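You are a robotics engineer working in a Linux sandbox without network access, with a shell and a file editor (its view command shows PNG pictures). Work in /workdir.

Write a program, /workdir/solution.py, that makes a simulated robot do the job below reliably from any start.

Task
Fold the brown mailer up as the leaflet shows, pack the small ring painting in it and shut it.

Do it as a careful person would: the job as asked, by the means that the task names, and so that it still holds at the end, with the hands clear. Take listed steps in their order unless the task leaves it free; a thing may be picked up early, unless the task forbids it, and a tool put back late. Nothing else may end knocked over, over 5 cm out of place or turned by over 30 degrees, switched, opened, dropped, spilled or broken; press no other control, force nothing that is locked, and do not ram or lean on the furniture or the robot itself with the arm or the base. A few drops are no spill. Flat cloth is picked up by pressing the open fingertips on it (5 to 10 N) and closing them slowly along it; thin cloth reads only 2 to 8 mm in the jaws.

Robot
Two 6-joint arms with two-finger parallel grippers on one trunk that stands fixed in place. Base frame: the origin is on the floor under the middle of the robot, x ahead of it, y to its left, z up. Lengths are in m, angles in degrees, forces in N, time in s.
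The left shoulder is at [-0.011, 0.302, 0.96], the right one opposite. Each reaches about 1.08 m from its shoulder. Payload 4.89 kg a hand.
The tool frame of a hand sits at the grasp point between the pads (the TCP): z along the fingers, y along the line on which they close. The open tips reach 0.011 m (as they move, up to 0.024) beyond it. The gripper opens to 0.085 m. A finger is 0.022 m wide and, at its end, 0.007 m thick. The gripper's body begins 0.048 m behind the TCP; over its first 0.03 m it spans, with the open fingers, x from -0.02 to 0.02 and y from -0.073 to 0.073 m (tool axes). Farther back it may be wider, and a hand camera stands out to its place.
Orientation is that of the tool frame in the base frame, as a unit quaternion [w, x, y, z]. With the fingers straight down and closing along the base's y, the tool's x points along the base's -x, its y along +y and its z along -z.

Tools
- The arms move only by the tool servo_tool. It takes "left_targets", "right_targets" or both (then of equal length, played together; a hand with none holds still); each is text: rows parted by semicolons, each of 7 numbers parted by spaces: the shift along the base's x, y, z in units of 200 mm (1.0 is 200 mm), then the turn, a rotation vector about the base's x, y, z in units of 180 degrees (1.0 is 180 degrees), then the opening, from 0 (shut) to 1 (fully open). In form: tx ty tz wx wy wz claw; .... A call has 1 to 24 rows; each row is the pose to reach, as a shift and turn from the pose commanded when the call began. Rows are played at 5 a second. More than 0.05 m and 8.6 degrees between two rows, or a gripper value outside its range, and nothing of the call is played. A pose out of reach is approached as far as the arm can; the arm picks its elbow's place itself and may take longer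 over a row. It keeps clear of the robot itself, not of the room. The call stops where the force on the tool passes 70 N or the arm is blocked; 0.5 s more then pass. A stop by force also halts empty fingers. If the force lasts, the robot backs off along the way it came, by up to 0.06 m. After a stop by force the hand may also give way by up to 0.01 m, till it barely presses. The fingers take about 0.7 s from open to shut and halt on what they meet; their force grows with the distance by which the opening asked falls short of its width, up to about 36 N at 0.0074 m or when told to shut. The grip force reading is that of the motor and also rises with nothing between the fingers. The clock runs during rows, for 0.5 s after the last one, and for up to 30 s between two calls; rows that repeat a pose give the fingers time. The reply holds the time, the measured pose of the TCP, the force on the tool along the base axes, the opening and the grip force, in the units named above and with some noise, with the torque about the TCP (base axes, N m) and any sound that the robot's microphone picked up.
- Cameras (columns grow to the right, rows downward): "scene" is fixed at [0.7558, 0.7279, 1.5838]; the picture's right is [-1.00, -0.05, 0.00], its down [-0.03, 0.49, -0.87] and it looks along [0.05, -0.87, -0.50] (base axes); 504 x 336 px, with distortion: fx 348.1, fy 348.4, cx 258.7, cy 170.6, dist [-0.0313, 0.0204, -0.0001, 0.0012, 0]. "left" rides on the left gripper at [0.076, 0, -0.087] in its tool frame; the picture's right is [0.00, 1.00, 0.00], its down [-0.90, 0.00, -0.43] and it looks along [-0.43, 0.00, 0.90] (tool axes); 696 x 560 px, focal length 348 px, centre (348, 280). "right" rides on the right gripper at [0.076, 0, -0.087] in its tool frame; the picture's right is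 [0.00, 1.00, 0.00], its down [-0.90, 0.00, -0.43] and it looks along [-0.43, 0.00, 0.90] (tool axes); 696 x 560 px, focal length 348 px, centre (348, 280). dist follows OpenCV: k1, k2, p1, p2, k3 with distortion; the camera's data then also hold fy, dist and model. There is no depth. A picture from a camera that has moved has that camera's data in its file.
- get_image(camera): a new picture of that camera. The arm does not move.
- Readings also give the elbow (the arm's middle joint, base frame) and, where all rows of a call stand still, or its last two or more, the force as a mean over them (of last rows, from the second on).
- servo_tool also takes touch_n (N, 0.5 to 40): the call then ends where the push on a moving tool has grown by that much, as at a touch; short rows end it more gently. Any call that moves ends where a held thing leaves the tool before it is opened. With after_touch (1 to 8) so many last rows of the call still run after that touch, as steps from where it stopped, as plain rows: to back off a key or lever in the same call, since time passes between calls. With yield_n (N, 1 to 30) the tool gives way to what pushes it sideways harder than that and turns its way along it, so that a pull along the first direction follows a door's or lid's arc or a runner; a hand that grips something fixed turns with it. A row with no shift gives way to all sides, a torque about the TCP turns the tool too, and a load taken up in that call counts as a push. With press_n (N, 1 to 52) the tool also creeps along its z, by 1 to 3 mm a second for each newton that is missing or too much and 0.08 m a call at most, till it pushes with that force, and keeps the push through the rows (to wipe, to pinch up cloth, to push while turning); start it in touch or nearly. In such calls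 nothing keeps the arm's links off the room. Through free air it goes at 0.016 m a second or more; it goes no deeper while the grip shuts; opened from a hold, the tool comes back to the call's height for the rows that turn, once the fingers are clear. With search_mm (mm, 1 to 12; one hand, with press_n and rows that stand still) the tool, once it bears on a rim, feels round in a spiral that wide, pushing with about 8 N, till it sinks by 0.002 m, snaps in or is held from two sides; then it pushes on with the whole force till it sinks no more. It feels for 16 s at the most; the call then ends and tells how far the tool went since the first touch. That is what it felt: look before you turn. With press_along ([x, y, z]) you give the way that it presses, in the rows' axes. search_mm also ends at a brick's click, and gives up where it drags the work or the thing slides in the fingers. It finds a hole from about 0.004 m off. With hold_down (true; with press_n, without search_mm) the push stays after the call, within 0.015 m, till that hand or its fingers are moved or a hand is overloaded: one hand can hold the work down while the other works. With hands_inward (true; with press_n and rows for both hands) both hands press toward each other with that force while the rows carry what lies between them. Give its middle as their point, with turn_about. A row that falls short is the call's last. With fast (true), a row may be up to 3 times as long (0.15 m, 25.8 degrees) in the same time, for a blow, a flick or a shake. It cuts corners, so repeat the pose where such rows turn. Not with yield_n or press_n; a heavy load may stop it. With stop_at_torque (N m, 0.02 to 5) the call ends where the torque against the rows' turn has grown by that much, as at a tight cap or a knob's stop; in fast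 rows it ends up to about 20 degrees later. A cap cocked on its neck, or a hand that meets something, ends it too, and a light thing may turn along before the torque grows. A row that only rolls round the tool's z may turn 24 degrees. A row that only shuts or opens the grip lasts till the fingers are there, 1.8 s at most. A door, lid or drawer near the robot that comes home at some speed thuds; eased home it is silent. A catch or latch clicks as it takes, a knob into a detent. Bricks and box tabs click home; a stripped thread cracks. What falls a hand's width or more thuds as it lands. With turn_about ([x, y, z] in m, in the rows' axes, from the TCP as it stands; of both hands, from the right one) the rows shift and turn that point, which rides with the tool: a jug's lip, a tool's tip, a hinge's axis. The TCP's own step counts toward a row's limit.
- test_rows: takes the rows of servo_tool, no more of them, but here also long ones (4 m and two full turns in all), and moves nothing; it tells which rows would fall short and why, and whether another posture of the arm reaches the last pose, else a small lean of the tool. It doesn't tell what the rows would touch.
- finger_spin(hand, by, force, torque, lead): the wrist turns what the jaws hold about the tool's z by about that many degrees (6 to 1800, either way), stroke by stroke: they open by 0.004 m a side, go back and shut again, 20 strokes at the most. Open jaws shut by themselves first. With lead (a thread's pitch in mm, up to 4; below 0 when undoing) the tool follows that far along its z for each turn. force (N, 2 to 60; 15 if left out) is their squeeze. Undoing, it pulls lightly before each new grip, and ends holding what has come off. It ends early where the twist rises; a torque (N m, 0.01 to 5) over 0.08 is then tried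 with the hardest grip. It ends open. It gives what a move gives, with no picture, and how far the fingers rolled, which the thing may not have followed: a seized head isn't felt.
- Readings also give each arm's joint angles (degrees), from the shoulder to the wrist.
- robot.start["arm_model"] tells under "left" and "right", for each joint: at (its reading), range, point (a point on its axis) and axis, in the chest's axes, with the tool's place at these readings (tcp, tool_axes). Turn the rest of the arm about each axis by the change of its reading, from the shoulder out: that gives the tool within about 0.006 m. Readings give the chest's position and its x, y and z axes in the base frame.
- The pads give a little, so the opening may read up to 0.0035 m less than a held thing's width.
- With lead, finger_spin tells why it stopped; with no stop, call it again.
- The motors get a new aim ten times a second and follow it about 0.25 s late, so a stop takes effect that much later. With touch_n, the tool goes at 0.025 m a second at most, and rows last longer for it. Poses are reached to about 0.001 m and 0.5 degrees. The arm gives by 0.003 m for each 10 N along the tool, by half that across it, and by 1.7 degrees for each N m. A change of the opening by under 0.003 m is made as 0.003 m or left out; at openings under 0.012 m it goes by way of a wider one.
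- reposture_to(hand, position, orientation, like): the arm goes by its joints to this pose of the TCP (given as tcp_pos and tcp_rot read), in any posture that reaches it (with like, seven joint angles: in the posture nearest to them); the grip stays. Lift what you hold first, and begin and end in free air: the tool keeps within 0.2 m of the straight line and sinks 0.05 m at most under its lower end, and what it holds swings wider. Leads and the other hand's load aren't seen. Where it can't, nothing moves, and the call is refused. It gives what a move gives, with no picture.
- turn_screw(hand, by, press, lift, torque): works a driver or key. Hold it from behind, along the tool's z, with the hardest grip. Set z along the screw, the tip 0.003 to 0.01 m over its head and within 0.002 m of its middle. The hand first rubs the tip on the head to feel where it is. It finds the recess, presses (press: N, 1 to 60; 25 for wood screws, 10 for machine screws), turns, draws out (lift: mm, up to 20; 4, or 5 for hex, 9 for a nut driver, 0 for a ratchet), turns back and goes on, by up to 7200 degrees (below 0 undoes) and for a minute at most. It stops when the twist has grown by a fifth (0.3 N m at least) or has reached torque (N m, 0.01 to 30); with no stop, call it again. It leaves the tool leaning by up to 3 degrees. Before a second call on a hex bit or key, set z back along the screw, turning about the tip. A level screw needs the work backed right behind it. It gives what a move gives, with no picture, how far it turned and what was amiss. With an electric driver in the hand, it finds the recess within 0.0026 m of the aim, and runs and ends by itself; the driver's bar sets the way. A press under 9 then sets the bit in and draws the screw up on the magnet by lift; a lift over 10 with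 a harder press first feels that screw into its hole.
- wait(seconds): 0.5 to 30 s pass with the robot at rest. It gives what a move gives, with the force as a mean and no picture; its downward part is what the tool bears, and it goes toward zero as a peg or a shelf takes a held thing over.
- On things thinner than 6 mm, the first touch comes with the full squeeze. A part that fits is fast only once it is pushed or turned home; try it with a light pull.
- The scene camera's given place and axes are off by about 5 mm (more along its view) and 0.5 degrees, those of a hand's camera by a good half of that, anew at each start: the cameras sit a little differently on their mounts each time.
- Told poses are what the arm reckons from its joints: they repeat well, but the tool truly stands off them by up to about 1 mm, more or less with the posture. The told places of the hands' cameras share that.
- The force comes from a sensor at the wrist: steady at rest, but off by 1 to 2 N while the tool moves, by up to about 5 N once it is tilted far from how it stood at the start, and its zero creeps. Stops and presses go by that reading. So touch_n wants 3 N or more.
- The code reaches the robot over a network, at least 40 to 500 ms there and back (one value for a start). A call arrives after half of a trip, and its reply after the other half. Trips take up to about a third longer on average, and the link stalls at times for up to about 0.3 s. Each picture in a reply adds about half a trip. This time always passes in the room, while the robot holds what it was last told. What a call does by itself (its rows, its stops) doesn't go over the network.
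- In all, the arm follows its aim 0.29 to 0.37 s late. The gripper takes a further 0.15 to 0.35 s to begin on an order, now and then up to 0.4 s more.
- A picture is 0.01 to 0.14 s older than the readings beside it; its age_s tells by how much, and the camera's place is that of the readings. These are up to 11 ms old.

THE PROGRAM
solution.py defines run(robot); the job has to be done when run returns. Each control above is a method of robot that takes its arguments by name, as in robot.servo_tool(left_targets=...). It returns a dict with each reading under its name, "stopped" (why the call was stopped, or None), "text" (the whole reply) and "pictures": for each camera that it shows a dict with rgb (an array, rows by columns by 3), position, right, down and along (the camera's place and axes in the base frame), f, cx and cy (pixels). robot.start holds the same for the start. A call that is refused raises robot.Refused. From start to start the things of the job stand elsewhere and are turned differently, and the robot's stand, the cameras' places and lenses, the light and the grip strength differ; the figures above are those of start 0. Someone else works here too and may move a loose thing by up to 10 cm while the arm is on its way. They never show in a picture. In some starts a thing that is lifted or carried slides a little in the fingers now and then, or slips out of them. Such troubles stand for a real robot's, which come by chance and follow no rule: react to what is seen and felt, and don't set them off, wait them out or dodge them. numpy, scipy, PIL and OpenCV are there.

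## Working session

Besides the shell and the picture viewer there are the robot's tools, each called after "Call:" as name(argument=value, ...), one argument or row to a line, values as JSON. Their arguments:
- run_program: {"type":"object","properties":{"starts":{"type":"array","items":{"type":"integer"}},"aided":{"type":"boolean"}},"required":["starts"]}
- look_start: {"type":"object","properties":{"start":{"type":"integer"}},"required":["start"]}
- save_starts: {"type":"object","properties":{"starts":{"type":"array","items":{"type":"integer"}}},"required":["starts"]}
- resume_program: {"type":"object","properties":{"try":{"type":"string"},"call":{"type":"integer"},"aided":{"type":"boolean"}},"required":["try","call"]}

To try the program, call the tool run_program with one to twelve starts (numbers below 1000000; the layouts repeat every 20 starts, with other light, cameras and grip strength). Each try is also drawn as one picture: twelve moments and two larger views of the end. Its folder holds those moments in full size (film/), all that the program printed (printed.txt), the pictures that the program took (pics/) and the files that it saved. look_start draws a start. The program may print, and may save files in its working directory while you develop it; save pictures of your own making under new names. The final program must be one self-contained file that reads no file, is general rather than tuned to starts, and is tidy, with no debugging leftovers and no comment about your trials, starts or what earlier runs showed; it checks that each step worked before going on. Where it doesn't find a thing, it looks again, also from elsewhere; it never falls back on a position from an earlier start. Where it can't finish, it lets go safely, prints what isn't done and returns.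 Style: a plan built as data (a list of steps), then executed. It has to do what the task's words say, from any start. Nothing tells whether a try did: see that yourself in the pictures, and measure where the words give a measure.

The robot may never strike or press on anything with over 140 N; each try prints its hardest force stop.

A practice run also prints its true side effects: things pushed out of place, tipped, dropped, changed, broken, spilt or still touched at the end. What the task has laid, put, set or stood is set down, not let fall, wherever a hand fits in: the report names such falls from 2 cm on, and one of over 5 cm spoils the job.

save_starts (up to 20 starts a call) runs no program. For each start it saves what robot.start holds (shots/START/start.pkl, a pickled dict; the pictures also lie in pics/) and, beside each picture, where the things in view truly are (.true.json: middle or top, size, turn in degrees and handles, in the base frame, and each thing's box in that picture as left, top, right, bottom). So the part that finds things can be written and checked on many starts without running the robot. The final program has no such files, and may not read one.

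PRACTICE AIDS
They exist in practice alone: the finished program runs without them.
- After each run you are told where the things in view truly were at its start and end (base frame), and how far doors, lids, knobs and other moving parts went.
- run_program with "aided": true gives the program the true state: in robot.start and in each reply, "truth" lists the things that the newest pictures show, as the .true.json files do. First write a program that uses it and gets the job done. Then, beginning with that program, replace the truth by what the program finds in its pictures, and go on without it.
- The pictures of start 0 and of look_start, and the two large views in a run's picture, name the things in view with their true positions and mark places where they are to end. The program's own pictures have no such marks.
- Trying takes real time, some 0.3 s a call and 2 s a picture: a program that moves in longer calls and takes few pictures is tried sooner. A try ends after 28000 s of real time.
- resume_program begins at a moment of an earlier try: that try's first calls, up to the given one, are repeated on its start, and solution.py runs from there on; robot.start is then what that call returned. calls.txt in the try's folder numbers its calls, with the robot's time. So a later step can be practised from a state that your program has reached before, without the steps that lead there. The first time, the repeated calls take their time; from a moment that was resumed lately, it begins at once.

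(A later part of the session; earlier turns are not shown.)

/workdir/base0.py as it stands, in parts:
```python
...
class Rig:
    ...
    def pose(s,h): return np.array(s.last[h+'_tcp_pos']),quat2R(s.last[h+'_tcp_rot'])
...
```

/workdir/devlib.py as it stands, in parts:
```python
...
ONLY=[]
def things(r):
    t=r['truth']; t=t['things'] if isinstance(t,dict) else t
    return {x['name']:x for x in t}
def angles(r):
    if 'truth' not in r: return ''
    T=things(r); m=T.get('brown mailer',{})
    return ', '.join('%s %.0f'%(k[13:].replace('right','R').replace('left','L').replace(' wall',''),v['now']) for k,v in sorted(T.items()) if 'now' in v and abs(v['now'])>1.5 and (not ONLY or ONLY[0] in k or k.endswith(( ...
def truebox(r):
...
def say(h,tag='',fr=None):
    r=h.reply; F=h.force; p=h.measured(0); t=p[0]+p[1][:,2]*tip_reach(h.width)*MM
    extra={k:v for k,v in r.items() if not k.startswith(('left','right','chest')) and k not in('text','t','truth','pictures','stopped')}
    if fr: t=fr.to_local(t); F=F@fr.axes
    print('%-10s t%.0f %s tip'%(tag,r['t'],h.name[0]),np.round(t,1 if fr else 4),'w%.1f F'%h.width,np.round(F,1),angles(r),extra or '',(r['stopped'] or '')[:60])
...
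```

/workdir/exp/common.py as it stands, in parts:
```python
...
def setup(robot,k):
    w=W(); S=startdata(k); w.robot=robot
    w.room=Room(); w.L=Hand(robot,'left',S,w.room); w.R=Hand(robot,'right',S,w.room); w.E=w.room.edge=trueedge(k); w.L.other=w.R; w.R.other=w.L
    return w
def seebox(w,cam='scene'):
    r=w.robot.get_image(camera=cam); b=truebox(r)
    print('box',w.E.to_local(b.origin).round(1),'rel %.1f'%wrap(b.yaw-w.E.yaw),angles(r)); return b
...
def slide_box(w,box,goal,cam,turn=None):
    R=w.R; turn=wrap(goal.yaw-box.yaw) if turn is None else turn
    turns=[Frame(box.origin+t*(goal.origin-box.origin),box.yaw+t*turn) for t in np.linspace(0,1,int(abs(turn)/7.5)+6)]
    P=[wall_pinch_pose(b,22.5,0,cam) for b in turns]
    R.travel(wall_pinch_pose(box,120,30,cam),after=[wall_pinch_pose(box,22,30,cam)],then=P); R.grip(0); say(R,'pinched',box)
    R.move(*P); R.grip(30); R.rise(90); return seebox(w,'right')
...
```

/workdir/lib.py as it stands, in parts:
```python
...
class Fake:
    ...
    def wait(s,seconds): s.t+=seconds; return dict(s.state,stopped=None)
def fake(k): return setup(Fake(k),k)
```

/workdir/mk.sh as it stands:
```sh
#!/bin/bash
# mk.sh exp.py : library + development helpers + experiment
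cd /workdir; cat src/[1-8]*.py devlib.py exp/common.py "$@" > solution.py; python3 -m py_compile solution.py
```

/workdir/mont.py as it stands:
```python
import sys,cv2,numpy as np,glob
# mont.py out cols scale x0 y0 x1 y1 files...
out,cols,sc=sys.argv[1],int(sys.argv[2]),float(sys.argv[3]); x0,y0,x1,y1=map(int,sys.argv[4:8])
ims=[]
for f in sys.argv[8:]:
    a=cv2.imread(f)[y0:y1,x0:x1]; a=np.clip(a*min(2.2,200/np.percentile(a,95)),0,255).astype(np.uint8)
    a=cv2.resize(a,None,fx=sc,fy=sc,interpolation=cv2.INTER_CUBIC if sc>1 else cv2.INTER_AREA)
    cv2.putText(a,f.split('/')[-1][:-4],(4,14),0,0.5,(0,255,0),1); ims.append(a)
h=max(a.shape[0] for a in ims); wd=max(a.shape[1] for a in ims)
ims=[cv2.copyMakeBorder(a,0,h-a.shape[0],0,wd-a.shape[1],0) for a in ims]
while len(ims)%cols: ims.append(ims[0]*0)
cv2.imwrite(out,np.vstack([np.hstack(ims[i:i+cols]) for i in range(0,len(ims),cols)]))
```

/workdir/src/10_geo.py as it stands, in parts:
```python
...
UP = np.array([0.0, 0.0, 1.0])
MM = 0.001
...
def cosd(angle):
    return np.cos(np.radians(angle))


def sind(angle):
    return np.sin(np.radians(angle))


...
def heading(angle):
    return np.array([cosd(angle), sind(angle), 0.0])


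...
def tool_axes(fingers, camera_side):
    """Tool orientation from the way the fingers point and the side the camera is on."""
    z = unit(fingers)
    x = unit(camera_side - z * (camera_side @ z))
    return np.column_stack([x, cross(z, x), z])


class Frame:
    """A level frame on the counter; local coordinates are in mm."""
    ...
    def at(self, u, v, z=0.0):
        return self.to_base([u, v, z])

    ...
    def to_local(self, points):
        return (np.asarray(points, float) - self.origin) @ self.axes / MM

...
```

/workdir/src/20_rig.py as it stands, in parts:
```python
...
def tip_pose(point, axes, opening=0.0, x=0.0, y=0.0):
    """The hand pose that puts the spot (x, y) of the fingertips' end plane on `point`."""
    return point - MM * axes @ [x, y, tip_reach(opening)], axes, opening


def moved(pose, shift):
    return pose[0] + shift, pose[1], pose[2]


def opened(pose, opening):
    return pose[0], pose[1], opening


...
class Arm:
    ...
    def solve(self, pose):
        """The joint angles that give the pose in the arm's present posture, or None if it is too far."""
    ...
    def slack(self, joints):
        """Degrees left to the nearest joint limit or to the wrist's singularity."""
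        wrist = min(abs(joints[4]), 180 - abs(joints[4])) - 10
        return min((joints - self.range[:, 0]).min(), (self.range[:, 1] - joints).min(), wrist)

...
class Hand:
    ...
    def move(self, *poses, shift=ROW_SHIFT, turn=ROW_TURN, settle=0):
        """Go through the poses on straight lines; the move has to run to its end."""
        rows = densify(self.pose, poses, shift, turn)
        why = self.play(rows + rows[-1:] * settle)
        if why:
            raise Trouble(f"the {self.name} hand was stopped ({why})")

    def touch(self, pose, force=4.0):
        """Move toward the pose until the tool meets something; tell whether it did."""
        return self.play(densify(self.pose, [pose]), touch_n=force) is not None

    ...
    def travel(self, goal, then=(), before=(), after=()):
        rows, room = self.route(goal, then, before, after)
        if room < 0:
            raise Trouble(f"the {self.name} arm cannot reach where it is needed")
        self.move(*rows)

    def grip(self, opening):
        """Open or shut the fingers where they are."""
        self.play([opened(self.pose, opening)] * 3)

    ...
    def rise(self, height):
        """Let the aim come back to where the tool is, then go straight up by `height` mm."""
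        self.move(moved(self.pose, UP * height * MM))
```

Call:
resume_program(
  try="047_start2",
  call=157,
  aided=true,
)

```text
start 2: the program ran to its end; ended at 323 s after 9 calls; force stops 0; side effects: none; picture: runs/049_start2/film.png
truly, at the start (base frame, m): brown mailer middle [0.745, -0.301, 0.913], turned -132.0 degrees; small ring painting middle [0.99, -0.064, 0.967], turned -8.0 degrees; brown mailer inside top [0.748, -0.304, 0.914], turned -132.0 degrees; brown mailer right front ear middle [0.602, -0.329, 0.913], turned to -0.0 degrees (shut 90.0, open 0.0); brown mailer right inner wall middle [0.625, -0.434, 0.913], turned to 0.0 degrees (shut 90.0, open 0.0); brown mailer right wall top middle [0.645, -0.412, 0.913], turned to -0.0 degrees (shut 90.0, open 0.0); brown mailer right outer wall middle [0.665, -0.39, 0.913], turned to -0.0 degrees (shut 90.0, open 0.0)
truly, at the end (base frame, m): brown mailer middle [0.726, -0.343, 0.912], turned -135.0 degrees; small ring painting middle [0.99, -0.064, 0.967], turned -8.0 degrees; picture holder middle [0.99, -0.064, 0.928], turned -8.0 degrees; brown mailer left wall top middle [0.79, -0.28, 0.965], turned to 94.2 degrees (shut 90.0, open 0.0); brown mailer left front ear middle [0.766, -0.255, 0.938], turned to 89.5 degrees (shut 90.0, open 0.0); brown mailer left lid wing middle [0.843, -0.317, 1.027], turned to 0.0 degrees (shut 90.0, open 0.0); brown mailer left outer wall middle [0.792, -0.277, 0.939], turned to 89.5 degrees (shut 90.0, open 0.0); brown mailer left inner wall middle [0.787, -0.282, 0.939], turned to 85.0 degrees (shut 90.0, open 0.0); leaflet middle [1.171, -0.212, 1.044], turned -131.0 degrees; wide side unit top drawer middle [1.012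, -0.094, 0.751], slid to 0.0 (shut 0.0, open 0.4); brown mailer front wall middle [0.683, -0.3, 0.939], turned to 90.1 degrees (shut 90.0, open 0.0); brown mailer lid middle [0.771, -0.388, 1.025], turned to -0.9 degrees (shut 90.0, open 0.0); brown mailer tuck flap middle [0.772, -0.39, 1.108], turned to 0.0 degrees (shut 90.0, open 0.0); brown mailer back wall middle [0.769, -0.387, 0.939], turned to 89.4 degrees (shut 90.0, open 0.0); brown mailer right wall top middle [0.662, -0.407, 0.966], turned to 88.9 degrees (shut 90.0, open 0.0); brown mailer right inner wall middle [0.664, -0.404, 0.94], turned to 90.3 degrees (shut 90.0, open 0.0)
truly, parts that move: brown mailer right front ear turns from 90 (shut) to 0 (open) degrees: -0 at the start, -0 to 89.5 on the way, 89.5 at the end; brown mailer right inner wall turns from 90 (shut) to 0 (open) degrees: 0 at the start, 0 to 90.3 on the way, 90.3 at the end; brown mailer right wall top turns from 90 (shut) to 0 (open) degrees: -0 at the start, -0 to 88.9 on the way, 88.9 at the end; brown mailer right outer wall turns from 90 (shut) to 0 (open) degrees: -0 at the start, -0 to 89.5 on the way, 89.5 at the end; brown mailer left wall top turns from 90 (shut) to 0 (open) degrees: 94.2 at the start, 94.2 to 94.2 on the way, 94.2 at the end; brown mailer left lid wing turns from 90 (shut) to 0 (open) degrees: 0 at the start, 0 to 0 on the way, 0 at the end; brown mailer left inner wall turns from 90 (shut) to 0 (open) degrees: 85 at the start, 85 to 85 on the way, 85 at the end; brown mailer left outer wall turns from 90 (shut) to 0 (open) degrees: 89.5 at the start, 89.5 to 89.5 on the way, 89.5 at the end
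0.219, 0.913], -46.0, 0)  
box [ 60.  208.9   0. ] rel 0.4 back 89, front 90, L front ear 90, L inner 85, L outer 90, L top 94, R front ear 90, R inner 90, R outer 90, R top 89 ([0.726, -0.343, 0.912], -135.0, 0)
NO ROOM right -0.9460362349639837
  0 [ 47. 142. 284.] [  1.  19.  61.  81.  91. -51.] slack 59 self 265 (7, 29) room 249
  3 [  7. 126. 276.] [  5.  19.  64.  90.  95. -66.] slack 62 self 244 (20, 22) room 257
  6 [-33. 110. 268.] [ 10.  20.  66.  99.  99. -82.] slack 64 self 197 (20, 22) room 264
  9 [-73.  94. 260.] [ 14.  21.  68. 109. 102. -99.] slack 66 self 153 (20, 22) room 269
  12 [-113.   78.  252.] [  18.   24.   69.  118.  106. -115.] slack 60 self 109 (20, 22) room 269
  15 [-156.   61.  243.] [  21.   27.   69.  129.  109. -134.] slack 41 self 68 (20, 22) room 260
  18 [-206.   41.  233.] [  25.   32.   69.  141.  112. -156.] slack 19 self 33 (20, 22) room 253
the right arm cannot reach where it is needed
NO ROOM right -1.4837700838990031
  0 [ 53. 146. 283.] [ -1.  18.  62.  81.  90. -39.] slack 60 self 267 (7, 29) room 247
  3 [ 32. 143. 273.] [  1.  17.  66.  90.  89. -18.] slack 64 self 272 (7, 29) room 251
  6 [ 10. 140. 262.] [ 2. 16. 71. 99. 89.  3.] slack 69 self 253 (20, 22) room 254
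  9 [-11. 137. 252.] [  3.  16.  75. 108.  88.  24.] slack 73 self 228 (29, 22) room 256
  12 [-32. 133. 241.] [  4.  16.  79. 117.  88.  45.] slack 77 self 209 (29, 27) room 258
  15 [-53. 130. 230.] [  6.  17.  82. 126.  88.  66.] slack 78 self 189 (20, 22) room 242
  18 [-74. 127. 220.] [  7.  18.  85. 135.  87.  87.] slack 77 self 174 (20, 22) room 224
  21 [-96. 123. 209.] [  8.  19.  87. 144.  86. 107.] slack 68 self 161 (20, 22) room 209
  24 [-117.  120.  199.] [  9.  22.  89. 153.  86. 128.] slack 47 self 152 (20, 22) room 198
  27 [-138.  117.  188.] [ 10.  24.  90. 162.  86. 149.] slack 26 self 135 (20, 27) room 191
  30 [-159.  114.  178.] [ 10.  28.  90. 171.  85. 170.] slack 5 self 126 (20, 27) room 187
the right arm cannot reach where it is needed
NO ROOM right -inf
  0 [ 33. 138. 279.] [  3.  22.  57.  79.  94. -48.] slack 55 self 254 (8, 29) room 251
  3 [-48. 110. 255.] [ 13.  32.  48.  79. 107. -56.] slack 46 self 199 (20, 22) room 261
  6 [-128.   82.  230.] [ 22.  42.  37.  79. 120. -66.] slack 35 self 132 (9, 29) room 251
  9 [-209.   54.  206.] [ 28.  54.  24.  82. 131. -81.] slack 22 self 59 (9, 29) room 222
  no IK at 12 [-289.   26.  182.]
  no IK at 13 [-316.   17.  174.]
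the right arm cannot reach where it is needed
```

```bash
cd /workdir; ls runs/049_start2/pics; rm -f v/a.png; ./py mont.py v/a.png 2 1 0 0 696 560 $(ls runs/049_start2/pics/*right.png | tail -4)
```

```text
217_right.json
217_right.png
220_right.json
220_right.png
```

```bash
cd /workdir; tail -2 runs/049_start2/calls.txt; python3 -c "
import cv2,numpy as np
a=cv2.imread('runs/049_start2/pics/220_right.png'); b=cv2.imread('runs/049_start2/pics/217_right.png')
cv2.imwrite('v/a.png',np.clip(np.hstack([a,b])*1.3,0,255).astype(np.uint8))"
```

```text
165 322.8 s servo_tool
166 323.1 s get_image
```

View /workdir/v/a.png

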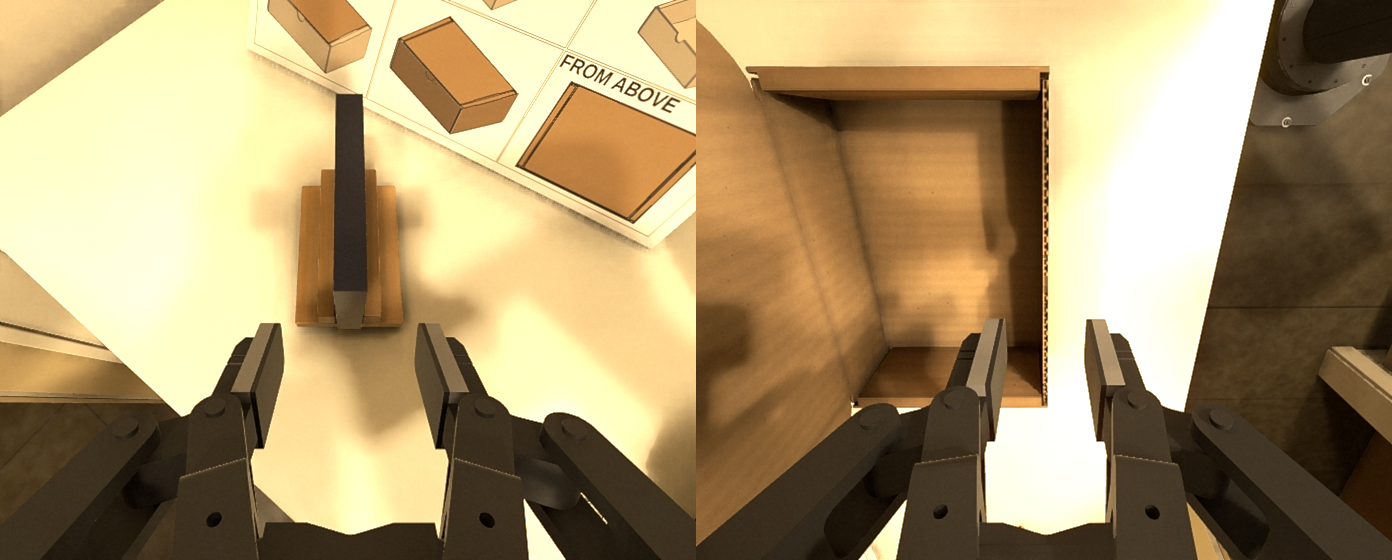

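```bash
cd /workdir; cat >> exp/common.py <<'EOF'
def grip_on(C,a,up,tau,opening,back=0):
    f=-up*cosd(tau)-a*sind(tau); spot=C+MM*(a*min(38,tau)+up*27)-f*back*MM
    return tip_pose(spot,tool_axes(f,up*sind(tau)-a*cosd(tau)),17)[:2]+(opening,)
def leaning(box,v,theta,lift=0):
    "centre and up of the painting whose lower front edge is at v, standing at theta to the floor"
    up=-box.v*cosd(theta)+UP*sind(theta); n=box.v*sind(theta)+UP*cosd(theta)
    return box.at(0,v,3+lift)+MM*(44.5*up+8.5*n),up
def lowering(box,v,theta,gamma,opening,over,cam):
    edge=box.at(0,v-89*cosd(theta),3+89*sind(theta)); f=box.v*cosd(gamma)-UP*sind(gamma); n=box.v*sind(gamma)+UP*cosd(gamma)
    return tip_pose(edge+MM*(f*over+n*opening/2),tool_axes(f,cam*box.u),opening)
def pnt(r,box):
    t=things(r).get('small ring painting')
    if t: print('   painting',box.to_local(t['centre']).round(1),t.get('yaw'),t.get('tilt'))
EOF
cat > exp/e34.py <<'EOF'
def run(robot):
    w=setup(robot,2); E=w.E; L=w.L; R=w.R
    L.pose=opened(L.pose,0); R.pose=opened(R.pose,50)
    box=Frame(E.at(60,208.9),E.yaw+0.4)
    C=np.array([0.99,-0.064,0.967]); a=heading(172); tau=45
    R.move(grip_on(C,a,UP,tau,50),settle=2); f0=R.force; R.grip(0); say(R,'grip'); R.holding=True
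    R.move(grip_on(C+UP*0.03,a,UP,tau,0),shift=0.01,settle=3); print(R.force-f0)
    C1,up=leaning(box,-41,72)
    G=lambda dz,tau=tau,o=0: grip_on(C1+UP*dz*MM,box.u,up,tau,o)
    R.travel(grip_on(box.at(0,-35,120),box.u,UP,tau,0),before=[grip_on(C+UP*0.065,a,UP,tau,0)],after=[G(30),G(5)]); say(R,'above',box)
    R.touch(G(-4),3); say(R,'down',box); R.holding=False; R.grip(34); r=robot.get_image(camera='right'); pnt(r,box)
    R.move(*[G(0,t,34) for t in np.linspace(tau,0,7)]); R.grip(0); say(R,'regrip',box); R.holding=True
    def H(v,th,lift):
        c,u=leaning(box,v,th,lift); return grip_on(c,box.u,u,0,0)
    R.move(H(-38,72,4),H(0,60,4),H(44,45,4),shift=0.02); R.touch(H(44,45,-4),3); say(R,'tilted',box); R.holding=False; r=robot.get_image(camera='right'); pnt(r,box)
    for v,th,g,o,over in ((44,45,48,21,17),(46,40,57,29,14),(48,34,67,37,11),(50,28,76,45,9),(52,22,83,52,7),(53,17,87,57,5),(58,12,90,62,2)):
        R.move(lowering(box,v,th,g,o,over,-1),settle=1); say(R,'lower',box); r=robot.get_image(camera='right'); pnt(r,box)
    R.move(moved(R.pose,-box.v*6*MM)); R.rise(120); r=robot.get_image(camera='right'); pnt(r,box); seebox(w,'right')
EOF
sed -i "s/^ONLY=\[\]/ONLY=['lid']/; s/(not ONLY or ONLY\[0\] in k or k.endswith(('front wall','back wall')))/(not ONLY or any(o in k for o in ONLY))/" devlib.py; ./mk.sh exp/e34.py
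```

```text
(no output)
```

Call:
resume_program(
  try="049_start2",
  call=166,
  aided=true,
)

```text
start 2: the program ran to its end; ended at 372 s after 32 calls; force stops 0; side effects: none; picture: runs/050_start2/film.png
truly, at the start (base frame, m): brown mailer middle [0.745, -0.301, 0.913], turned -132.0 degrees; small ring painting middle [0.99, -0.064, 0.967], turned -8.0 degrees; brown mailer inside top [0.748, -0.304, 0.914], turned -132.0 degrees; brown mailer right front ear middle [0.602, -0.329, 0.913], turned to -0.0 degrees (shut 90.0, open 0.0); brown mailer right inner wall middle [0.625, -0.434, 0.913], turned to 0.0 degrees (shut 90.0, open 0.0); brown mailer right wall top middle [0.645, -0.412, 0.913], turned to -0.0 degrees (shut 90.0, open 0.0); brown mailer right outer wall middle [0.665, -0.39, 0.913], turned to -0.0 degrees (shut 90.0, open 0.0)
truly, at the end (base frame, m): brown mailer middle [0.727, -0.345, 0.912], turned -135.0 degrees; small ring painting middle [0.737, -0.354, 0.922], turned 45.0 degrees; brown mailer inside top [0.73, -0.348, 0.914], turned -135.0 degrees; brown mailer tuck flap middle [0.774, -0.392, 1.108], turned to 0.0 degrees (shut 90.0, open 0.0); brown mailer lid middle [0.772, -0.39, 1.025], turned to -1.4 degrees (shut 90.0, open 0.0); brown mailer left lid wing middle [0.844, -0.319, 1.027], turned to 0.0 degrees (shut 90.0, open 0.0); brown mailer right lid wing middle [0.7, -0.462, 1.027], turned to 0.3 degrees (shut 90.0, open 0.0); brown mailer left wall top middle [0.791, -0.281, 0.965], turned to 94.2 degrees (shut 90.0, open 0.0); brown mailer right wall top middle [0.663, -0.408, 0.966], turned to 88.9 degrees (shut 90.0, open 0.0); brown mailer front wall middle [0.684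, -0.301, 0.939], turned to 90.0 degrees (shut 90.0, open 0.0); brown mailer back wall middle [0.771, -0.389, 0.939], turned to 89.4 degrees (shut 90.0, open 0.0); brown mailer right inner wall middle [0.666, -0.405, 0.94], turned to 90.3 degrees (shut 90.0, open 0.0); brown mailer left inner wall middle [0.789, -0.284, 0.939], turned to 85.0 degrees (shut 90.0, open 0.0); brown mailer left outer wall middle [0.794, -0.279, 0.939], turned to 89.5 degrees (shut 90.0, open 0.0); brown mailer right outer wall middle [0.661, -0.411, 0.939], turned to 89.5 degrees (shut 90.0, open 0.0); brown mailer left front ear middle [0.767, -0.257, 0.938], turned to 89.5 degrees (shut 90.0, open 0.0)
truly, parts that move: brown mailer right front ear turns from 90 (shut) to 0 (open) degrees: -0 at the start, -0 to 89.5 on the way, 89.5 at the end; brown mailer right inner wall turns from 90 (shut) to 0 (open) degrees: 0 at the start, 0 to 90.3 on the way, 90.3 at the end; brown mailer right wall top turns from 90 (shut) to 0 (open) degrees: -0 at the start, -0 to 88.9 on the way, 88.9 at the end; brown mailer right outer wall turns from 90 (shut) to 0 (open) degrees: -0 at the start, -0 to 89.5 on the way, 89.5 at the end; brown mailer left wall top turns from 90 (shut) to 0 (open) degrees: 94.2 at the start, 94.2 to 94.2 on the way, 94.2 at the end; brown mailer left lid wing turns from 90 (shut) to 0 (open) degrees: 0 at the start, 0 to 0 on the way, 0 at the end; brown mailer left inner wall turns from 90 (shut) to 0 (open) degrees: 85 at the start, 85 to 85 on the way, 85 at the end; brown mailer left outer wall turns from 90 (shut) to 0 (open) degrees: 89.5 at the start, 89.5 to 89.5 on the way, 89.5 at the end
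grip       t327 r tip [ 0.9528 -0.0588  0.9943] w16.6 F [-0.9  1.   0.4]  ([0.726, -0.343, 0.912], -135.0, 0)  
[-0.8  -0.41 -1.13]
above      t342 r tip [ 37.9 -55.   79. ] w16.6 F [ 1.7 -0.8  0.4]  ([0.726, -0.343, 0.912], -135.0, 0)  
down       t344 r tip [ 37.8 -55.4  73.4] w16.6 F [ 1.7 -1.1  1.8]  ([0.726, -0.343, 0.912], -135.0, 0) {'stopped in row 1 (right hand)': "the force on the tool changed by as much as was asked; the commanded pose now lies on the row's line, as far along as the tool got"} stopped in row 1 (right hand): the force on the tool changed
   painting [ -0.9 -49.1  48. ] 45.0 70
regrip     t350 r tip [  0.3 -54.6  73.6] w16.6 F [ 0.1  0.  -0.5]  ([0.726, -0.343, 0.912], -135.0, 0)  
tilted     t354 r tip [ 0.3 -0.2 59.4] w16.6 F [-1.  -0.7 -0.2]  ([0.726, -0.343, 0.912], -135.0, 0) {'stopped in row 1 (right hand)': "the force on the tool changed by as much as was asked; the commanded pose now lies on the row's line, as far along as the tool got"} stopped in row 1 (right hand): the force on the tool changed
   painting [-1.  18.8 40. ] 45.0 45
lower      t356 r tip [ 0.2  0.6 60.6] w21.1 F [-1.1 -0.9 -0.6]  ([0.726, -0.343, 0.912], -135.0, 0)  
   painting [-1.  18.8 40. ] 45.0 45
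lower      t358 r tip [ 0.3 -2.5 56.8] w29.2 F [-0.6 -0.5 -1. ]  ([0.726, -0.343, 0.912], -135.0, 0)  
   painting [-0.3 16.7 38. ] 45.0 41
lower      t360 r tip [-0.3 -4.9 50.5] w37.4 F [-0.3 -0.7 -0.6]  ([0.726, -0.343, 0.912], -135.0, 0)  
   painting [-1.  17.4 33. ] 45.0 32
lower      t362 r tip [-0.3 -4.9 42.5] w45.1 F [-0.   0.1 -0.5]  ([0.727, -0.344, 0.912], -135.0, 0)  
   painting [-1.  14.6 11. ] 46.0 0
lower      t364 r tip [ 0.1 -4.3 33.3] w52.5 F [0.2 0.1 0. ]  ([0.727, -0.344, 0.912], -135.0, 0)  
   painting [-1.  14.6 11. ] 46.0 0
lower      t366 r tip [-0.1 -3.4 25.7] w57.3 F [ 0.5  0.5 -0.5]  ([0.727, -0.344, 0.912], -135.0, 0)  
   painting [-1.  14.6 11. ] 46.0 0
lower      t368 r tip [-0.4  1.8 20.3] w62.5 F [ 0.5 -0.6  0.7] lid -2 ([0.727, -0.345, 0.915], -135.0, 2)  
   painting [-1. 16. 13.] 45.0 2
   painting [-0.3 15.3 11. ] 45.0 0
box [ 59.9 210.8   0. ] rel 0.3  ([0.727, -0.345, 0.912], -135.0, 0)
```

```bash
cd /workdir; cut -c1-200 runs/050_start2/printed.txt | head -40
```

```text
grip       t327 r tip [ 0.9528 -0.0588  0.9943] w16.6 F [-0.9  1.   0.4]  ([0.726, -0.343, 0.912], -135.0, 0)  
[-0.8  -0.41 -1.13]
above      t342 r tip [ 37.9 -55.   79. ] w16.6 F [ 1.7 -0.8  0.4]  ([0.726, -0.343, 0.912], -135.0, 0)  
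down       t344 r tip [ 37.8 -55.4  73.4] w16.6 F [ 1.7 -1.1  1.8]  ([0.726, -0.343, 0.912], -135.0, 0) {'stopped in row 1 (right hand)': "the force on the tool changed by as much as was asked; the co
   painting [ -0.9 -49.1  48. ] 45.0 70
regrip     t350 r tip [  0.3 -54.6  73.6] w16.6 F [ 0.1  0.  -0.5]  ([0.726, -0.343, 0.912], -135.0, 0)  
tilted     t354 r tip [ 0.3 -0.2 59.4] w16.6 F [-1.  -0.7 -0.2]  ([0.726, -0.343, 0.912], -135.0, 0) {'stopped in row 1 (right hand)': "the force on the tool changed by as much as was asked; the comma
   painting [-1.  18.8 40. ] 45.0 45
lower      t356 r tip [ 0.2  0.6 60.6] w21.1 F [-1.1 -0.9 -0.6]  ([0.726, -0.343, 0.912], -135.0, 0)  
   painting [-1.  18.8 40. ] 45.0 45
lower      t358 r tip [ 0.3 -2.5 56.8] w29.2 F [-0.6 -0.5 -1. ]  ([0.726, -0.343, 0.912], -135.0, 0)  
   painting [-0.3 16.7 38. ] 45.0 41
lower      t360 r tip [-0.3 -4.9 50.5] w37.4 F [-0.3 -0.7 -0.6]  ([0.726, -0.343, 0.912], -135.0, 0)  
   painting [-1.  17.4 33. ] 45.0 32
lower      t362 r tip [-0.3 -4.9 42.5] w45.1 F [-0.   0.1 -0.5]  ([0.727, -0.344, 0.912], -135.0, 0)  
   painting [-1.  14.6 11. ] 46.0 0
lower      t364 r tip [ 0.1 -4.3 33.3] w52.5 F [0.2 0.1 0. ]  ([0.727, -0.344, 0.912], -135.0, 0)  
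   painting [-1.  14.6 11. ] 46.0 0
lower      t366 r tip [-0.1 -3.4 25.7] w57.3 F [ 0.5  0.5 -0.5]  ([0.727, -0.344, 0.912], -135.0, 0)  
   painting [-1.  14.6 11. ] 46.0 0
lower      t368 r tip [-0.4  1.8 20.3] w62.5 F [ 0.5 -0.6  0.7] lid -2 ([0.727, -0.345, 0.915], -135.0, 2)  
   painting [-1. 16. 13.] 45.0 2
   painting [-0.3 15.3 11. ] 45.0 0
box [ 59.9 210.8   0. ] rel 0.3  ([0.727, -0.345, 0.912], -135.0, 0)
```

```bash
cd /workdir; tail -1 runs/050_start2/calls.txt; cat >> exp/common.py <<'EOF'
def lid_pinch_pose(box,u,lean,cam,opening,back=0):
    f=-UP*cosd(lean)-box.u*sind(lean)
    return tip_pose(box.at(u,61.5,163)-f*back*MM,tool_axes(f,cam*box.u),0)[:2]+(opening,)
def wing_push_pose(box,side,phi,pitch,cam,r=31,z=120,off=0):
    d=np.array([cosd(phi),-sind(phi)]); n=np.array([sind(phi),cosd(phi)])
    c=np.array([82,61.5])+r*d+n*(1.5+off+11*abs(n[1])+7*sind(pitch)*n[0])
    return tip_pose(box.at(side*c[0],c[1],z),tool_axes(-side*box.u*cosd(pitch)-UP*sind(pitch),cam*box.v),0)
def fold_wing(w,box,side,holder,pusher,lean,pitch,cam,top=150):
    Hp=lambda o,back=0: lid_pinch_pose(box,-side*15,-side*lean,-side,o,back)
    holder.travel(Hp(40,90),before=[opened((np.r_[holder.pose[0][:2],max(holder.pose[0][2],box.at(0,0,275)[2])],holder.pose[1],0),40)],after=[Hp(40)]); holder.grip(0); say(holder,'lid held',box)
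    P=[wing_push_pose(box,side,0,pitch,cam,off=12)]+[wing_push_pose(box,side,a,pitch,cam) for a in np.linspace(0,top,14)]
    out=side*box.u*MM
    pusher.travel(moved(P[0],out*45-box.v*0.07),after=[moved(P[0],out*45),P[0]],then=P)
    pusher.move(*P[1:]); say(pusher,'wing',box); w.robot.wait(seconds=3)
    pusher.move(wing_push_pose(box,side,110,pitch,cam),wing_push_pose(box,side,75,pitch,cam),wing_push_pose(box,side,75,pitch,cam,off=25)); say(pusher,'wing out',box)
    holder.grip(40); holder.move(Hp(40,90))
EOF
cat > exp/e35.py <<'EOF'
def run(robot):
    w=setup(robot,2); E=w.E; L=w.L; R=w.R; ONLY[:]=['lid','flap']
    L.pose=opened(L.pose,0); R.pose=opened(R.pose,30)
    box=seebox(w,'right'); box=slide_box(w,box,Frame(E.at(70,95),E.yaw+90),1)
    R.pose=opened(R.pose,0); R.move(moved(R.pose,E.u*0.15+E.v*0.12))
    fold_wing(w,box,1,L,R,25,42,-1)
    seebox(w,'left')
    L.move(opened(moved(L.pose,-E.v*0.2),0))
    fold_wing(w,box,-1,R,L,10,15,-1)
    seebox(w,'right')
EOF
./mk.sh exp/e35.py
```

```text
198 371.3 s get_image
```

Call:
resume_program(
  try="050_start2",
  call=198,
  aided=true,
)

```text
start 2: the program crashed; ended at 398 s after 11 calls; force stops 0; side effects: art box lid is still touched; art box flap is still touched; picture: runs/051_start2/film.png
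truly, at the start (base frame, m): brown mailer middle [0.745, -0.301, 0.913], turned -132.0 degrees; small ring painting middle [0.99, -0.064, 0.967], turned -8.0 degrees; brown mailer inside top [0.748, -0.304, 0.914], turned -132.0 degrees; brown mailer right front ear middle [0.602, -0.329, 0.913], turned to -0.0 degrees (shut 90.0, open 0.0); brown mailer right inner wall middle [0.625, -0.434, 0.913], turned to 0.0 degrees (shut 90.0, open 0.0); brown mailer right wall top middle [0.645, -0.412, 0.913], turned to -0.0 degrees (shut 90.0, open 0.0); brown mailer right outer wall middle [0.665, -0.39, 0.913], turned to -0.0 degrees (shut 90.0, open 0.0)
truly, at the end (base frame, m): brown mailer middle [0.638, -0.27, 0.913], turned -46.0 degrees; small ring painting middle [0.648, -0.26, 0.922], turned 134.0 degrees; brown mailer inside top [0.641, -0.267, 0.914], turned -46.0 degrees; brown mailer tuck flap middle [0.682, -0.227, 1.108], turned to -0.1 degrees (shut 90.0, open 0.0); brown mailer lid middle [0.683, -0.227, 1.025], turned to 0.6 degrees (shut 90.0, open 0.0); brown mailer left lid wing middle [0.612, -0.154, 1.027], turned to 0.0 degrees (shut 90.0, open 0.0); brown mailer back wall middle [0.683, -0.227, 0.939], turned to 89.6 degrees (shut 90.0, open 0.0); brown mailer left wall top middle [0.575, -0.205, 0.965], turned to 94.2 degrees (shut 90.0, open 0.0); brown mailer left inner wall middle [0.578, -0.208, 0.939], turned to 85.0 degrees (shut 90.0, open 0.0); brown mailer left outer wall middle [0.573, -0.203, 0.939], turned to 89.5 degrees (shut 90.0, open 0.0); brown mailer right wall top middle [0.701, -0.335, 0.966], turned to 88.9 degrees (shut 90.0, open 0.0); brown mailer front wall middle [0.594, -0.313, 0.939], turned to 89.9 degrees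 (shut 90.0, open 0.0); brown mailer right outer wall middle [0.703, -0.337, 0.939], turned to 89.5 degrees (shut 90.0, open 0.0); brown mailer right front ear middle [0.676, -0.359, 0.938], turned to 89.5 degrees (shut 90.0, open 0.0); side cupboard drawer middle [0.6, -0.513, 0.753], slid to 0.0 (shut 0.0, open 0.4); grey wiping cloth middle [0.412, -0.763, 0.912], its own corners [[0.206, -0.78, 0.912], [0.42, -0.963, 0.912], [0.608, -0.75, 0.912], [0.394, -0.567, 0.912]], 100% lying open
truly, parts that move: brown mailer right front ear turns from 90 (shut) to 0 (open) degrees: -0 at the start, -0 to 89.5 on the way, 89.5 at the end; brown mailer right inner wall turns from 90 (shut) to 0 (open) degrees: 0 at the start, 0 to 90.3 on the way, 90.3 at the end; brown mailer right wall top turns from 90 (shut) to 0 (open) degrees: -0 at the start, -0 to 88.9 on the way, 88.9 at the end; brown mailer right outer wall turns from 90 (shut) to 0 (open) degrees: -0 at the start, -0 to 89.5 on the way, 89.5 at the end; brown mailer left lid wing turns from 90 (shut) to 0 (open) degrees: 0 at the start, 0 to 0 on the way, 0 at the end; wide side unit top drawer slides from 0 (shut) to 400 (open) mm: 0 at the start, 0 to 0 on the way, 0 at the end; brown mailer front wall turns from 90 (shut) to 0 (open) degrees: 90.1 at the start, 89.9 to 90.1 on the way, 89.9 at the end; brown mailer lid turns from 90 (shut) to 0 (open) degrees: -0.9 at the start, -2.2 to 0.6 on the way, 0.6 at the end
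box [ 59.9 210.8   0. ] rel 0.3  ([0.727, -0.345, 0.912], -135.0, 0)
pinched    t381 r tip [  0.6 -62.9  21.9] w3.0 F [ 0.8  0.7 -0. ]  ([0.726, -0.344, 0.912], -135.0, 0)  
box [70.7 95.7  0. ] rel 89.6  ([0.639, -0.27, 0.912], -46.0, 0)
lid held   t398 l tip [-15.3  61.6 163.2] w3.0 F [-0.3 -0.2  0.2]  ([0.638, -0.27, 0.913], -46.0, 0)  
NO ROOM right -inf
  0 [265. 219. 137.] [ -22.    7.   96.   99.   91. -150.] slack 25 self 205 (22, 27) room 172
  3 [213. 232. 137.] [ -18.   20.   78.   81.   91. -126.] slack 49 self 191 (21, 27) room 162
  6 [161. 246. 136.] [ -16.   33.   58.   64.   86. -105.] slack 56 self 193 (26, 27) room 148
  9 [108. 259. 136.] [-15.  48.  35.  46.  78. -86.] slack 33 self 185 (26, 27) room 134
  no IK at 12 [ 56. 272. 136.]
  no IK at 13 [ 21. 272. 136.]
  no IK at 14 [-14. 272. 136.]
  no IK at 15 [-14. 227. 136.]
  no IK at 16 [-14. 227. 136.]
  no IK at 17 [ -2. 227. 136.]
  no IK at 18 [  3. 229. 136.]
  no IK at 19 [ 10. 230. 136.]
  21 [ 24. 226. 136.] [-12.  60.  15.  32.  66. -66.] slack 13 self 137 (9, 27) room 121
  24 [ 39. 209. 136.] [-12.  52.  30.  39.  66. -66.] slack 28 self 137 (26, 27) room 121
  27 [ 42. 192. 136.] [-12.  48.  37.  42.  65. -66.] slack 35 self 120 (26, 27) room 121
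  30 [ 37. 176. 136.] [-11.  46.  40.  44.  65. -65.] slack 38 self 105 (26, 27) room 121
Traceback (most recent call last):
  File "solution.py", line 628, in run
    fold_wing(w,box,1,L,R,25,42,-1)
    ~~~~~~~~~^^^^^^^^^^^^^^^^^^^^^^
  File "solution.py", line 619, in fold_wing
    pusher.travel(moved(P[0],out*45-box.v*0.07),after=[moved(P[0],out*45),P[0]],then=P)
    ~~~~~~~~~~~~~^^^^^^^^^^^^^^^^^^^^^^^^^^^^^^^^^^^^^^^^^^^^^^^^^^^^^^^^^^^^^^^^^^^^^^
  File "solution.py", line 436, in _dev_travel
    _travel(s,goal,then,before,after)
    ~~~~~~~^^^^^^^^^^^^^^^^^^^^^^^^^^
  File "solution.py", line 319, in travel
    raise Trouble(f"the {self.name} arm cannot reach where it is needed")
<run_path>.Trouble: the right arm cannot reach where it is needed
```

```bash
cd /workdir; sed -i 's/Frame(E.at(70,95),E.yaw+90),1)/Frame(E.at(70,95),E.yaw+60),1)/; s/fold_wing(w,box,1,L,R,25,42,-1)/fold_wing(w,box,1,L,R,25,45,-1)/' exp/e35.py; ./mk.sh exp/e35.py; cat > exp/t7.py <<'EOF'
from lib import *
for k in (2,9,0,13,16):
  w=fake(k); E=w.E
  for u,rel in ((70,90),(70,60),(70,45),(150,60),(150,45)):
    if k==9: u+=380; rel-=25
    box=Frame(E.at(u,95),E.yaw+rel)
    def sl(h,P):
        J=[h.arm.solve(p) for p in P]
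        return -99 if any(j is None for j in J) else round(min(h.arm.slack(j) for j in J))
    print(k,u,rel,'Rfar',[sl(w.R,[wing_push_pose(box,1,a,p,c,off=o) for a,o in((0,30),(90,0),(150,0))]) for p in (30,45,60) for c in (-1,1)],'Lhold',[sl(w.L,[lid_pinch_pose(box,-15,-l,-1,40,b) for b in (0,90)]) for l in (15,25,35)],
      'Lnear',[sl(w.L,[wing_push_pose(box,-1,a,p,c,off=o) for a,o in((0,30),(90,0),(150,0))]) for p in (15,35) for c in (-1,1)],'Rhold',[sl(w.R,[lid_pinch_pose(box,15,l,1,40,b) for b in (0,90)]) for l in (0,15)])
EOF
./py exp/t7.py
```

```text
2 70 90 Rfar [-99, -99, -99, -99, 20, 20] Lhold [15, 47, 62] Lnear [57, 57, 62, 62] Rhold [45, 38]
2 70 60 Rfar [35, 35, 44, 37, 54, 27] Lhold [-99, 26, 47] Lnear [23, 23, 37, 37] Rhold [54, 53]
2 70 45 Rfar [28, 28, 39, 24, 51, 14] Lhold [-99, -99, 30] Lnear [11, 11, 28, 23] Rhold [55, 60]
2 150 60 Rfar [40, 40, 47, 44, 56, 34] Lhold [-99, 28, 48] Lnear [29, 29, 41, 41] Rhold [67, 58]
2 150 45 Rfar [33, 33, 42, 33, 53, 22] Lhold [-99, -99, 34] Lnear [15, 15, 31, 31] Rhold [69, 65]
9 450 65 Rfar [-99, -99, -99, -99, -99, -99] Lhold [63, 78, 70] Lnear [32, 32, 37, 37] Rhold [-99, -99]
9 450 35 Rfar [-99, -99, -99, -99, -99, -99] Lhold [54, 64, 56] Lnear [23, 23, 37, 37] Rhold [-99, -99]
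9 450 20 Rfar [26, 26, 37, 19, 37, 10] Lhold [45, 59, 50] Lnear [10, 10, 28, 23] Rhold [4, 21]
9 530 35 Rfar [-99, -99, -99, -99, 8, 8] Lhold [43, 62, 60] Lnear [31, 31, 43, 43] Rhold [29, 19]
9 530 20 Rfar [29, 29, 38, 27, 41, 17] Lhold [32, 53, 52] Lnear [16, 16, 32, 32] Rhold [30, 33]
0 70 90 Rfar [-99, -99, -99, -99, 21, 21] Lhold [17, 48, 63] Lnear [57, 57, 61, 61] Rhold [45, 38]
0 70 60 Rfar [35, 35, 44, 37, 54, 27] Lhold [-99, 27, 48] Lnear [23, 23, 37, 37] Rhold [54, 53]
0 70 45 Rfar [28, 28, 39, 24, 51, 14] Lhold [-99, -99, 31] Lnear [11, 11, 28, 23] Rhold [56, 60]
0 150 60 Rfar [40, 40, 47, 44, 56, 34] Lhold [-99, 29, 49] Lnear [29, 29, 41, 41] Rhold [67, 58]
0 150 45 Rfar [33, 33, 42, 33, 53, 22] Lhold [-99, -99, 35] Lnear [15, 15, 31, 31] Rhold [69, 65]
13 70 90 Rfar [-99, -99, -99, -99, 1, 1] Lhold [-99, 43, 59] Lnear [58, 58, 64, 64] Rhold [44, 34]
13 70 60 Rfar [36, 36, 44, 38, 51, 28] Lhold [-99, 18, 43] Lnear [24, 24, 37, 37] Rhold [51, 49]
13 70 45 Rfar [28, 28, 39, 24, 51, 14] Lhold [-99, -99, 23] Lnear [11, 11, 29, 24] Rhold [52, 56]
13 150 60 Rfar [40, 40, 47, 44, 56, 35] Lhold [-99, 20, 44] Lnear [30, 30, 41, 41] Rhold [65, 57]
13 150 45 Rfar [33, 33, 42, 33, 53, 22] Lhold [-99, -99, 28] Lnear [15, 15, 31, 31] Rhold [66, 65]
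16 70 90 Rfar [-99, -99, -99, -99, 19, 19] Lhold [21, 50, 64] Lnear [55, 55, 60, 60] Rhold [45, 39]
16 70 60 Rfar [35, 35, 43, 37, 54, 27] Lhold [-99, 30, 50] Lnear [23, 23, 36, 36] Rhold [54, 52]
16 70 45 Rfar [28, 28, 39, 23, 51, 13] Lhold [-99, -99, 33] Lnear [10, 10, 28, 23] Rhold [55, 60]
16 150 60 Rfar [39, 39, 46, 43, 56, 34] Lhold [-99, 31, 51] Lnear [29, 29, 41, 41] Rhold [67, 58]
16 150 45 Rfar [33, 33, 41, 32, 53, 21] Lhold [-99, -99, 37] Lnear [14, 14, 31, 31] Rhold [68, 65]
```

Call:
resume_program(
  try="050_start2",
  call=198,
  aided=true,
)

```text
start 2: the program ran to its end; ended at 442 s after 28 calls; force stops 0; side effects: none; picture: runs/052_start2/film.png
truly, at the start (base frame, m): brown mailer middle [0.745, -0.301, 0.913], turned -132.0 degrees; small ring painting middle [0.99, -0.064, 0.967], turned -8.0 degrees; brown mailer inside top [0.748, -0.304, 0.914], turned -132.0 degrees; brown mailer right front ear middle [0.602, -0.329, 0.913], turned to -0.0 degrees (shut 90.0, open 0.0); brown mailer right inner wall middle [0.625, -0.434, 0.913], turned to 0.0 degrees (shut 90.0, open 0.0); brown mailer right wall top middle [0.645, -0.412, 0.913], turned to -0.0 degrees (shut 90.0, open 0.0); brown mailer right outer wall middle [0.665, -0.39, 0.913], turned to -0.0 degrees (shut 90.0, open 0.0)
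truly, at the end (base frame, m): brown mailer middle [0.638, -0.27, 0.912], turned -76.0 degrees; small ring painting middle [0.651, -0.267, 0.922], turned 104.0 degrees; brown mailer inside top [0.642, -0.269, 0.914], turned -76.0 degrees; brown mailer left lid wing middle [0.659, -0.178, 1.027], turned to 82.7 degrees (shut 90.0, open 0.0); brown mailer tuck flap middle [0.698, -0.255, 1.108], turned to 0.4 degrees (shut 90.0, open 0.0); brown mailer left wall top middle [0.616, -0.183, 0.965], turned to 94.2 degrees (shut 90.0, open 0.0); brown mailer left outer wall middle [0.615, -0.18, 0.939], turned to 89.5 degrees (shut 90.0, open 0.0); brown mailer left inner wall middle [0.617, -0.187, 0.939], turned to 85.1 degrees (shut 90.0, open 0.0); brown mailer lid middle [0.698, -0.255, 1.025], turned to -0.0 degrees (shut 90.0, open 0.0); brown mailer right lid wing middle [0.7, -0.341, 1.027], turned to 83.8 degrees (shut 90.0, open 0.0); brown mailer back wall middle [0.698, -0.255, 0.939], turned to 89.9 degrees (shut 90.0, open 0.0); brown mailer front wall middle [0.579, -0.286, 0.939], turned to 90.0 degrees (shut 90.0, open 0.0); brown mailer right wall top middle [0.661, -0.358, 0.966], turned to 88.9 degrees (shut 90.0, open 0.0); brown mailer right inner wall middle [0.66, -0.354, 0.94], turned to 90.3 degrees (shut 90.0, open 0.0); brown mailer right outer wall middle [0.661, -0.361, 0.939], turned to 89.5 degrees (shut 90.0, open 0.0); picture holder middle [0.99, -0.064, 0.928], turned -8.0 degrees
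truly, parts that move: brown mailer right front ear turns from 90 (shut) to 0 (open) degrees: -0 at the start, -0 to 89.5 on the way, 89.5 at the end; brown mailer right inner wall turns from 90 (shut) to 0 (open) degrees: 0 at the start, 0 to 90.3 on the way, 90.3 at the end; brown mailer right wall top turns from 90 (shut) to 0 (open) degrees: -0 at the start, -0 to 88.9 on the way, 88.9 at the end; brown mailer right outer wall turns from 90 (shut) to 0 (open) degrees: -0 at the start, -0 to 89.5 on the way, 89.5 at the end; brown mailer tuck flap turns from 90 (shut) to 0 (open) degrees: 0 at the start, 0 to 1.3 on the way, 0.4 at the end; brown mailer lid turns from 90 (shut) to 0 (open) degrees: -1.4 at the start, -1.4 to 0.7 on the way, -0 at the end; brown mailer left lid wing turns from 90 (shut) to 0 (open) degrees: 0 at the start, 0 to 144.7 on the way, 82.7 at the end; brown mailer right lid wing turns from 90 (shut) to 0 (open) degrees: 0.3 at the start, 0.2 to 146.8 on the way, 83.8 at the end
box [ 59.9 210.8   0. ] rel 0.3  ([0.727, -0.345, 0.912], -135.0, 0)
pinched    t381 r tip [ -0.5 -62.4  22. ] w3.0 F [ 0.9  0.8 -0.2]  ([0.727, -0.344, 0.913], -135.0, 0)  
box [70.7 94.7  0. ] rel 59.8  ([0.638, -0.269, 0.912], -76.0, 0)
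lid held   t398 l tip [-15.2  61.6 163.1] w3.0 F [-0.2 -0.6  0.6]  ([0.638, -0.269, 0.913], -76.0, 0)  
wing       t406 r tip [ 62.6  33.6 120.1] w0.0 F [ 6.  -3.4  1.1] R lid wing 146 ([0.636, -0.267, 0.913], -76.0, 0)  
wing out   t412 r tip [122.4  40.4 119.9] w0.0 F [ 2.9 -2.1  1.6] R lid wing 84 ([0.638, -0.269, 0.913], -76.0, 0)  
box [70.8 94.3  0. ] rel 59.6 R lid wing 84 ([0.638, -0.269, 0.912], -76.0, 0)
lid held   t425 r tip [ 14.3  61.  163.1] w3.0 F [ 1.3 -0.8 -0.3] R lid wing 84 ([0.638, -0.269, 0.913], -76.0, 0)  
wing       t433 l tip [-61.9  34.6 120.3] w0.0 F [-3.3 -4.3  0.3] L lid wing 144, R lid wing 84 ([0.637, -0.273, 0.913], -75.0, 0)  
wing out   t438 l tip [-120.2   39.6  119.9] w0.0 F [ 0.2 -2.8  0.4] L lid wing 83, R lid wing 84 ([0.638, -0.27, 0.913], -76.0, 0)  
box [71.5 95.3  0. ] rel 59.7 L lid wing 83, R lid wing 84 ([0.638, -0.27, 0.912], -76.0, 0)
```

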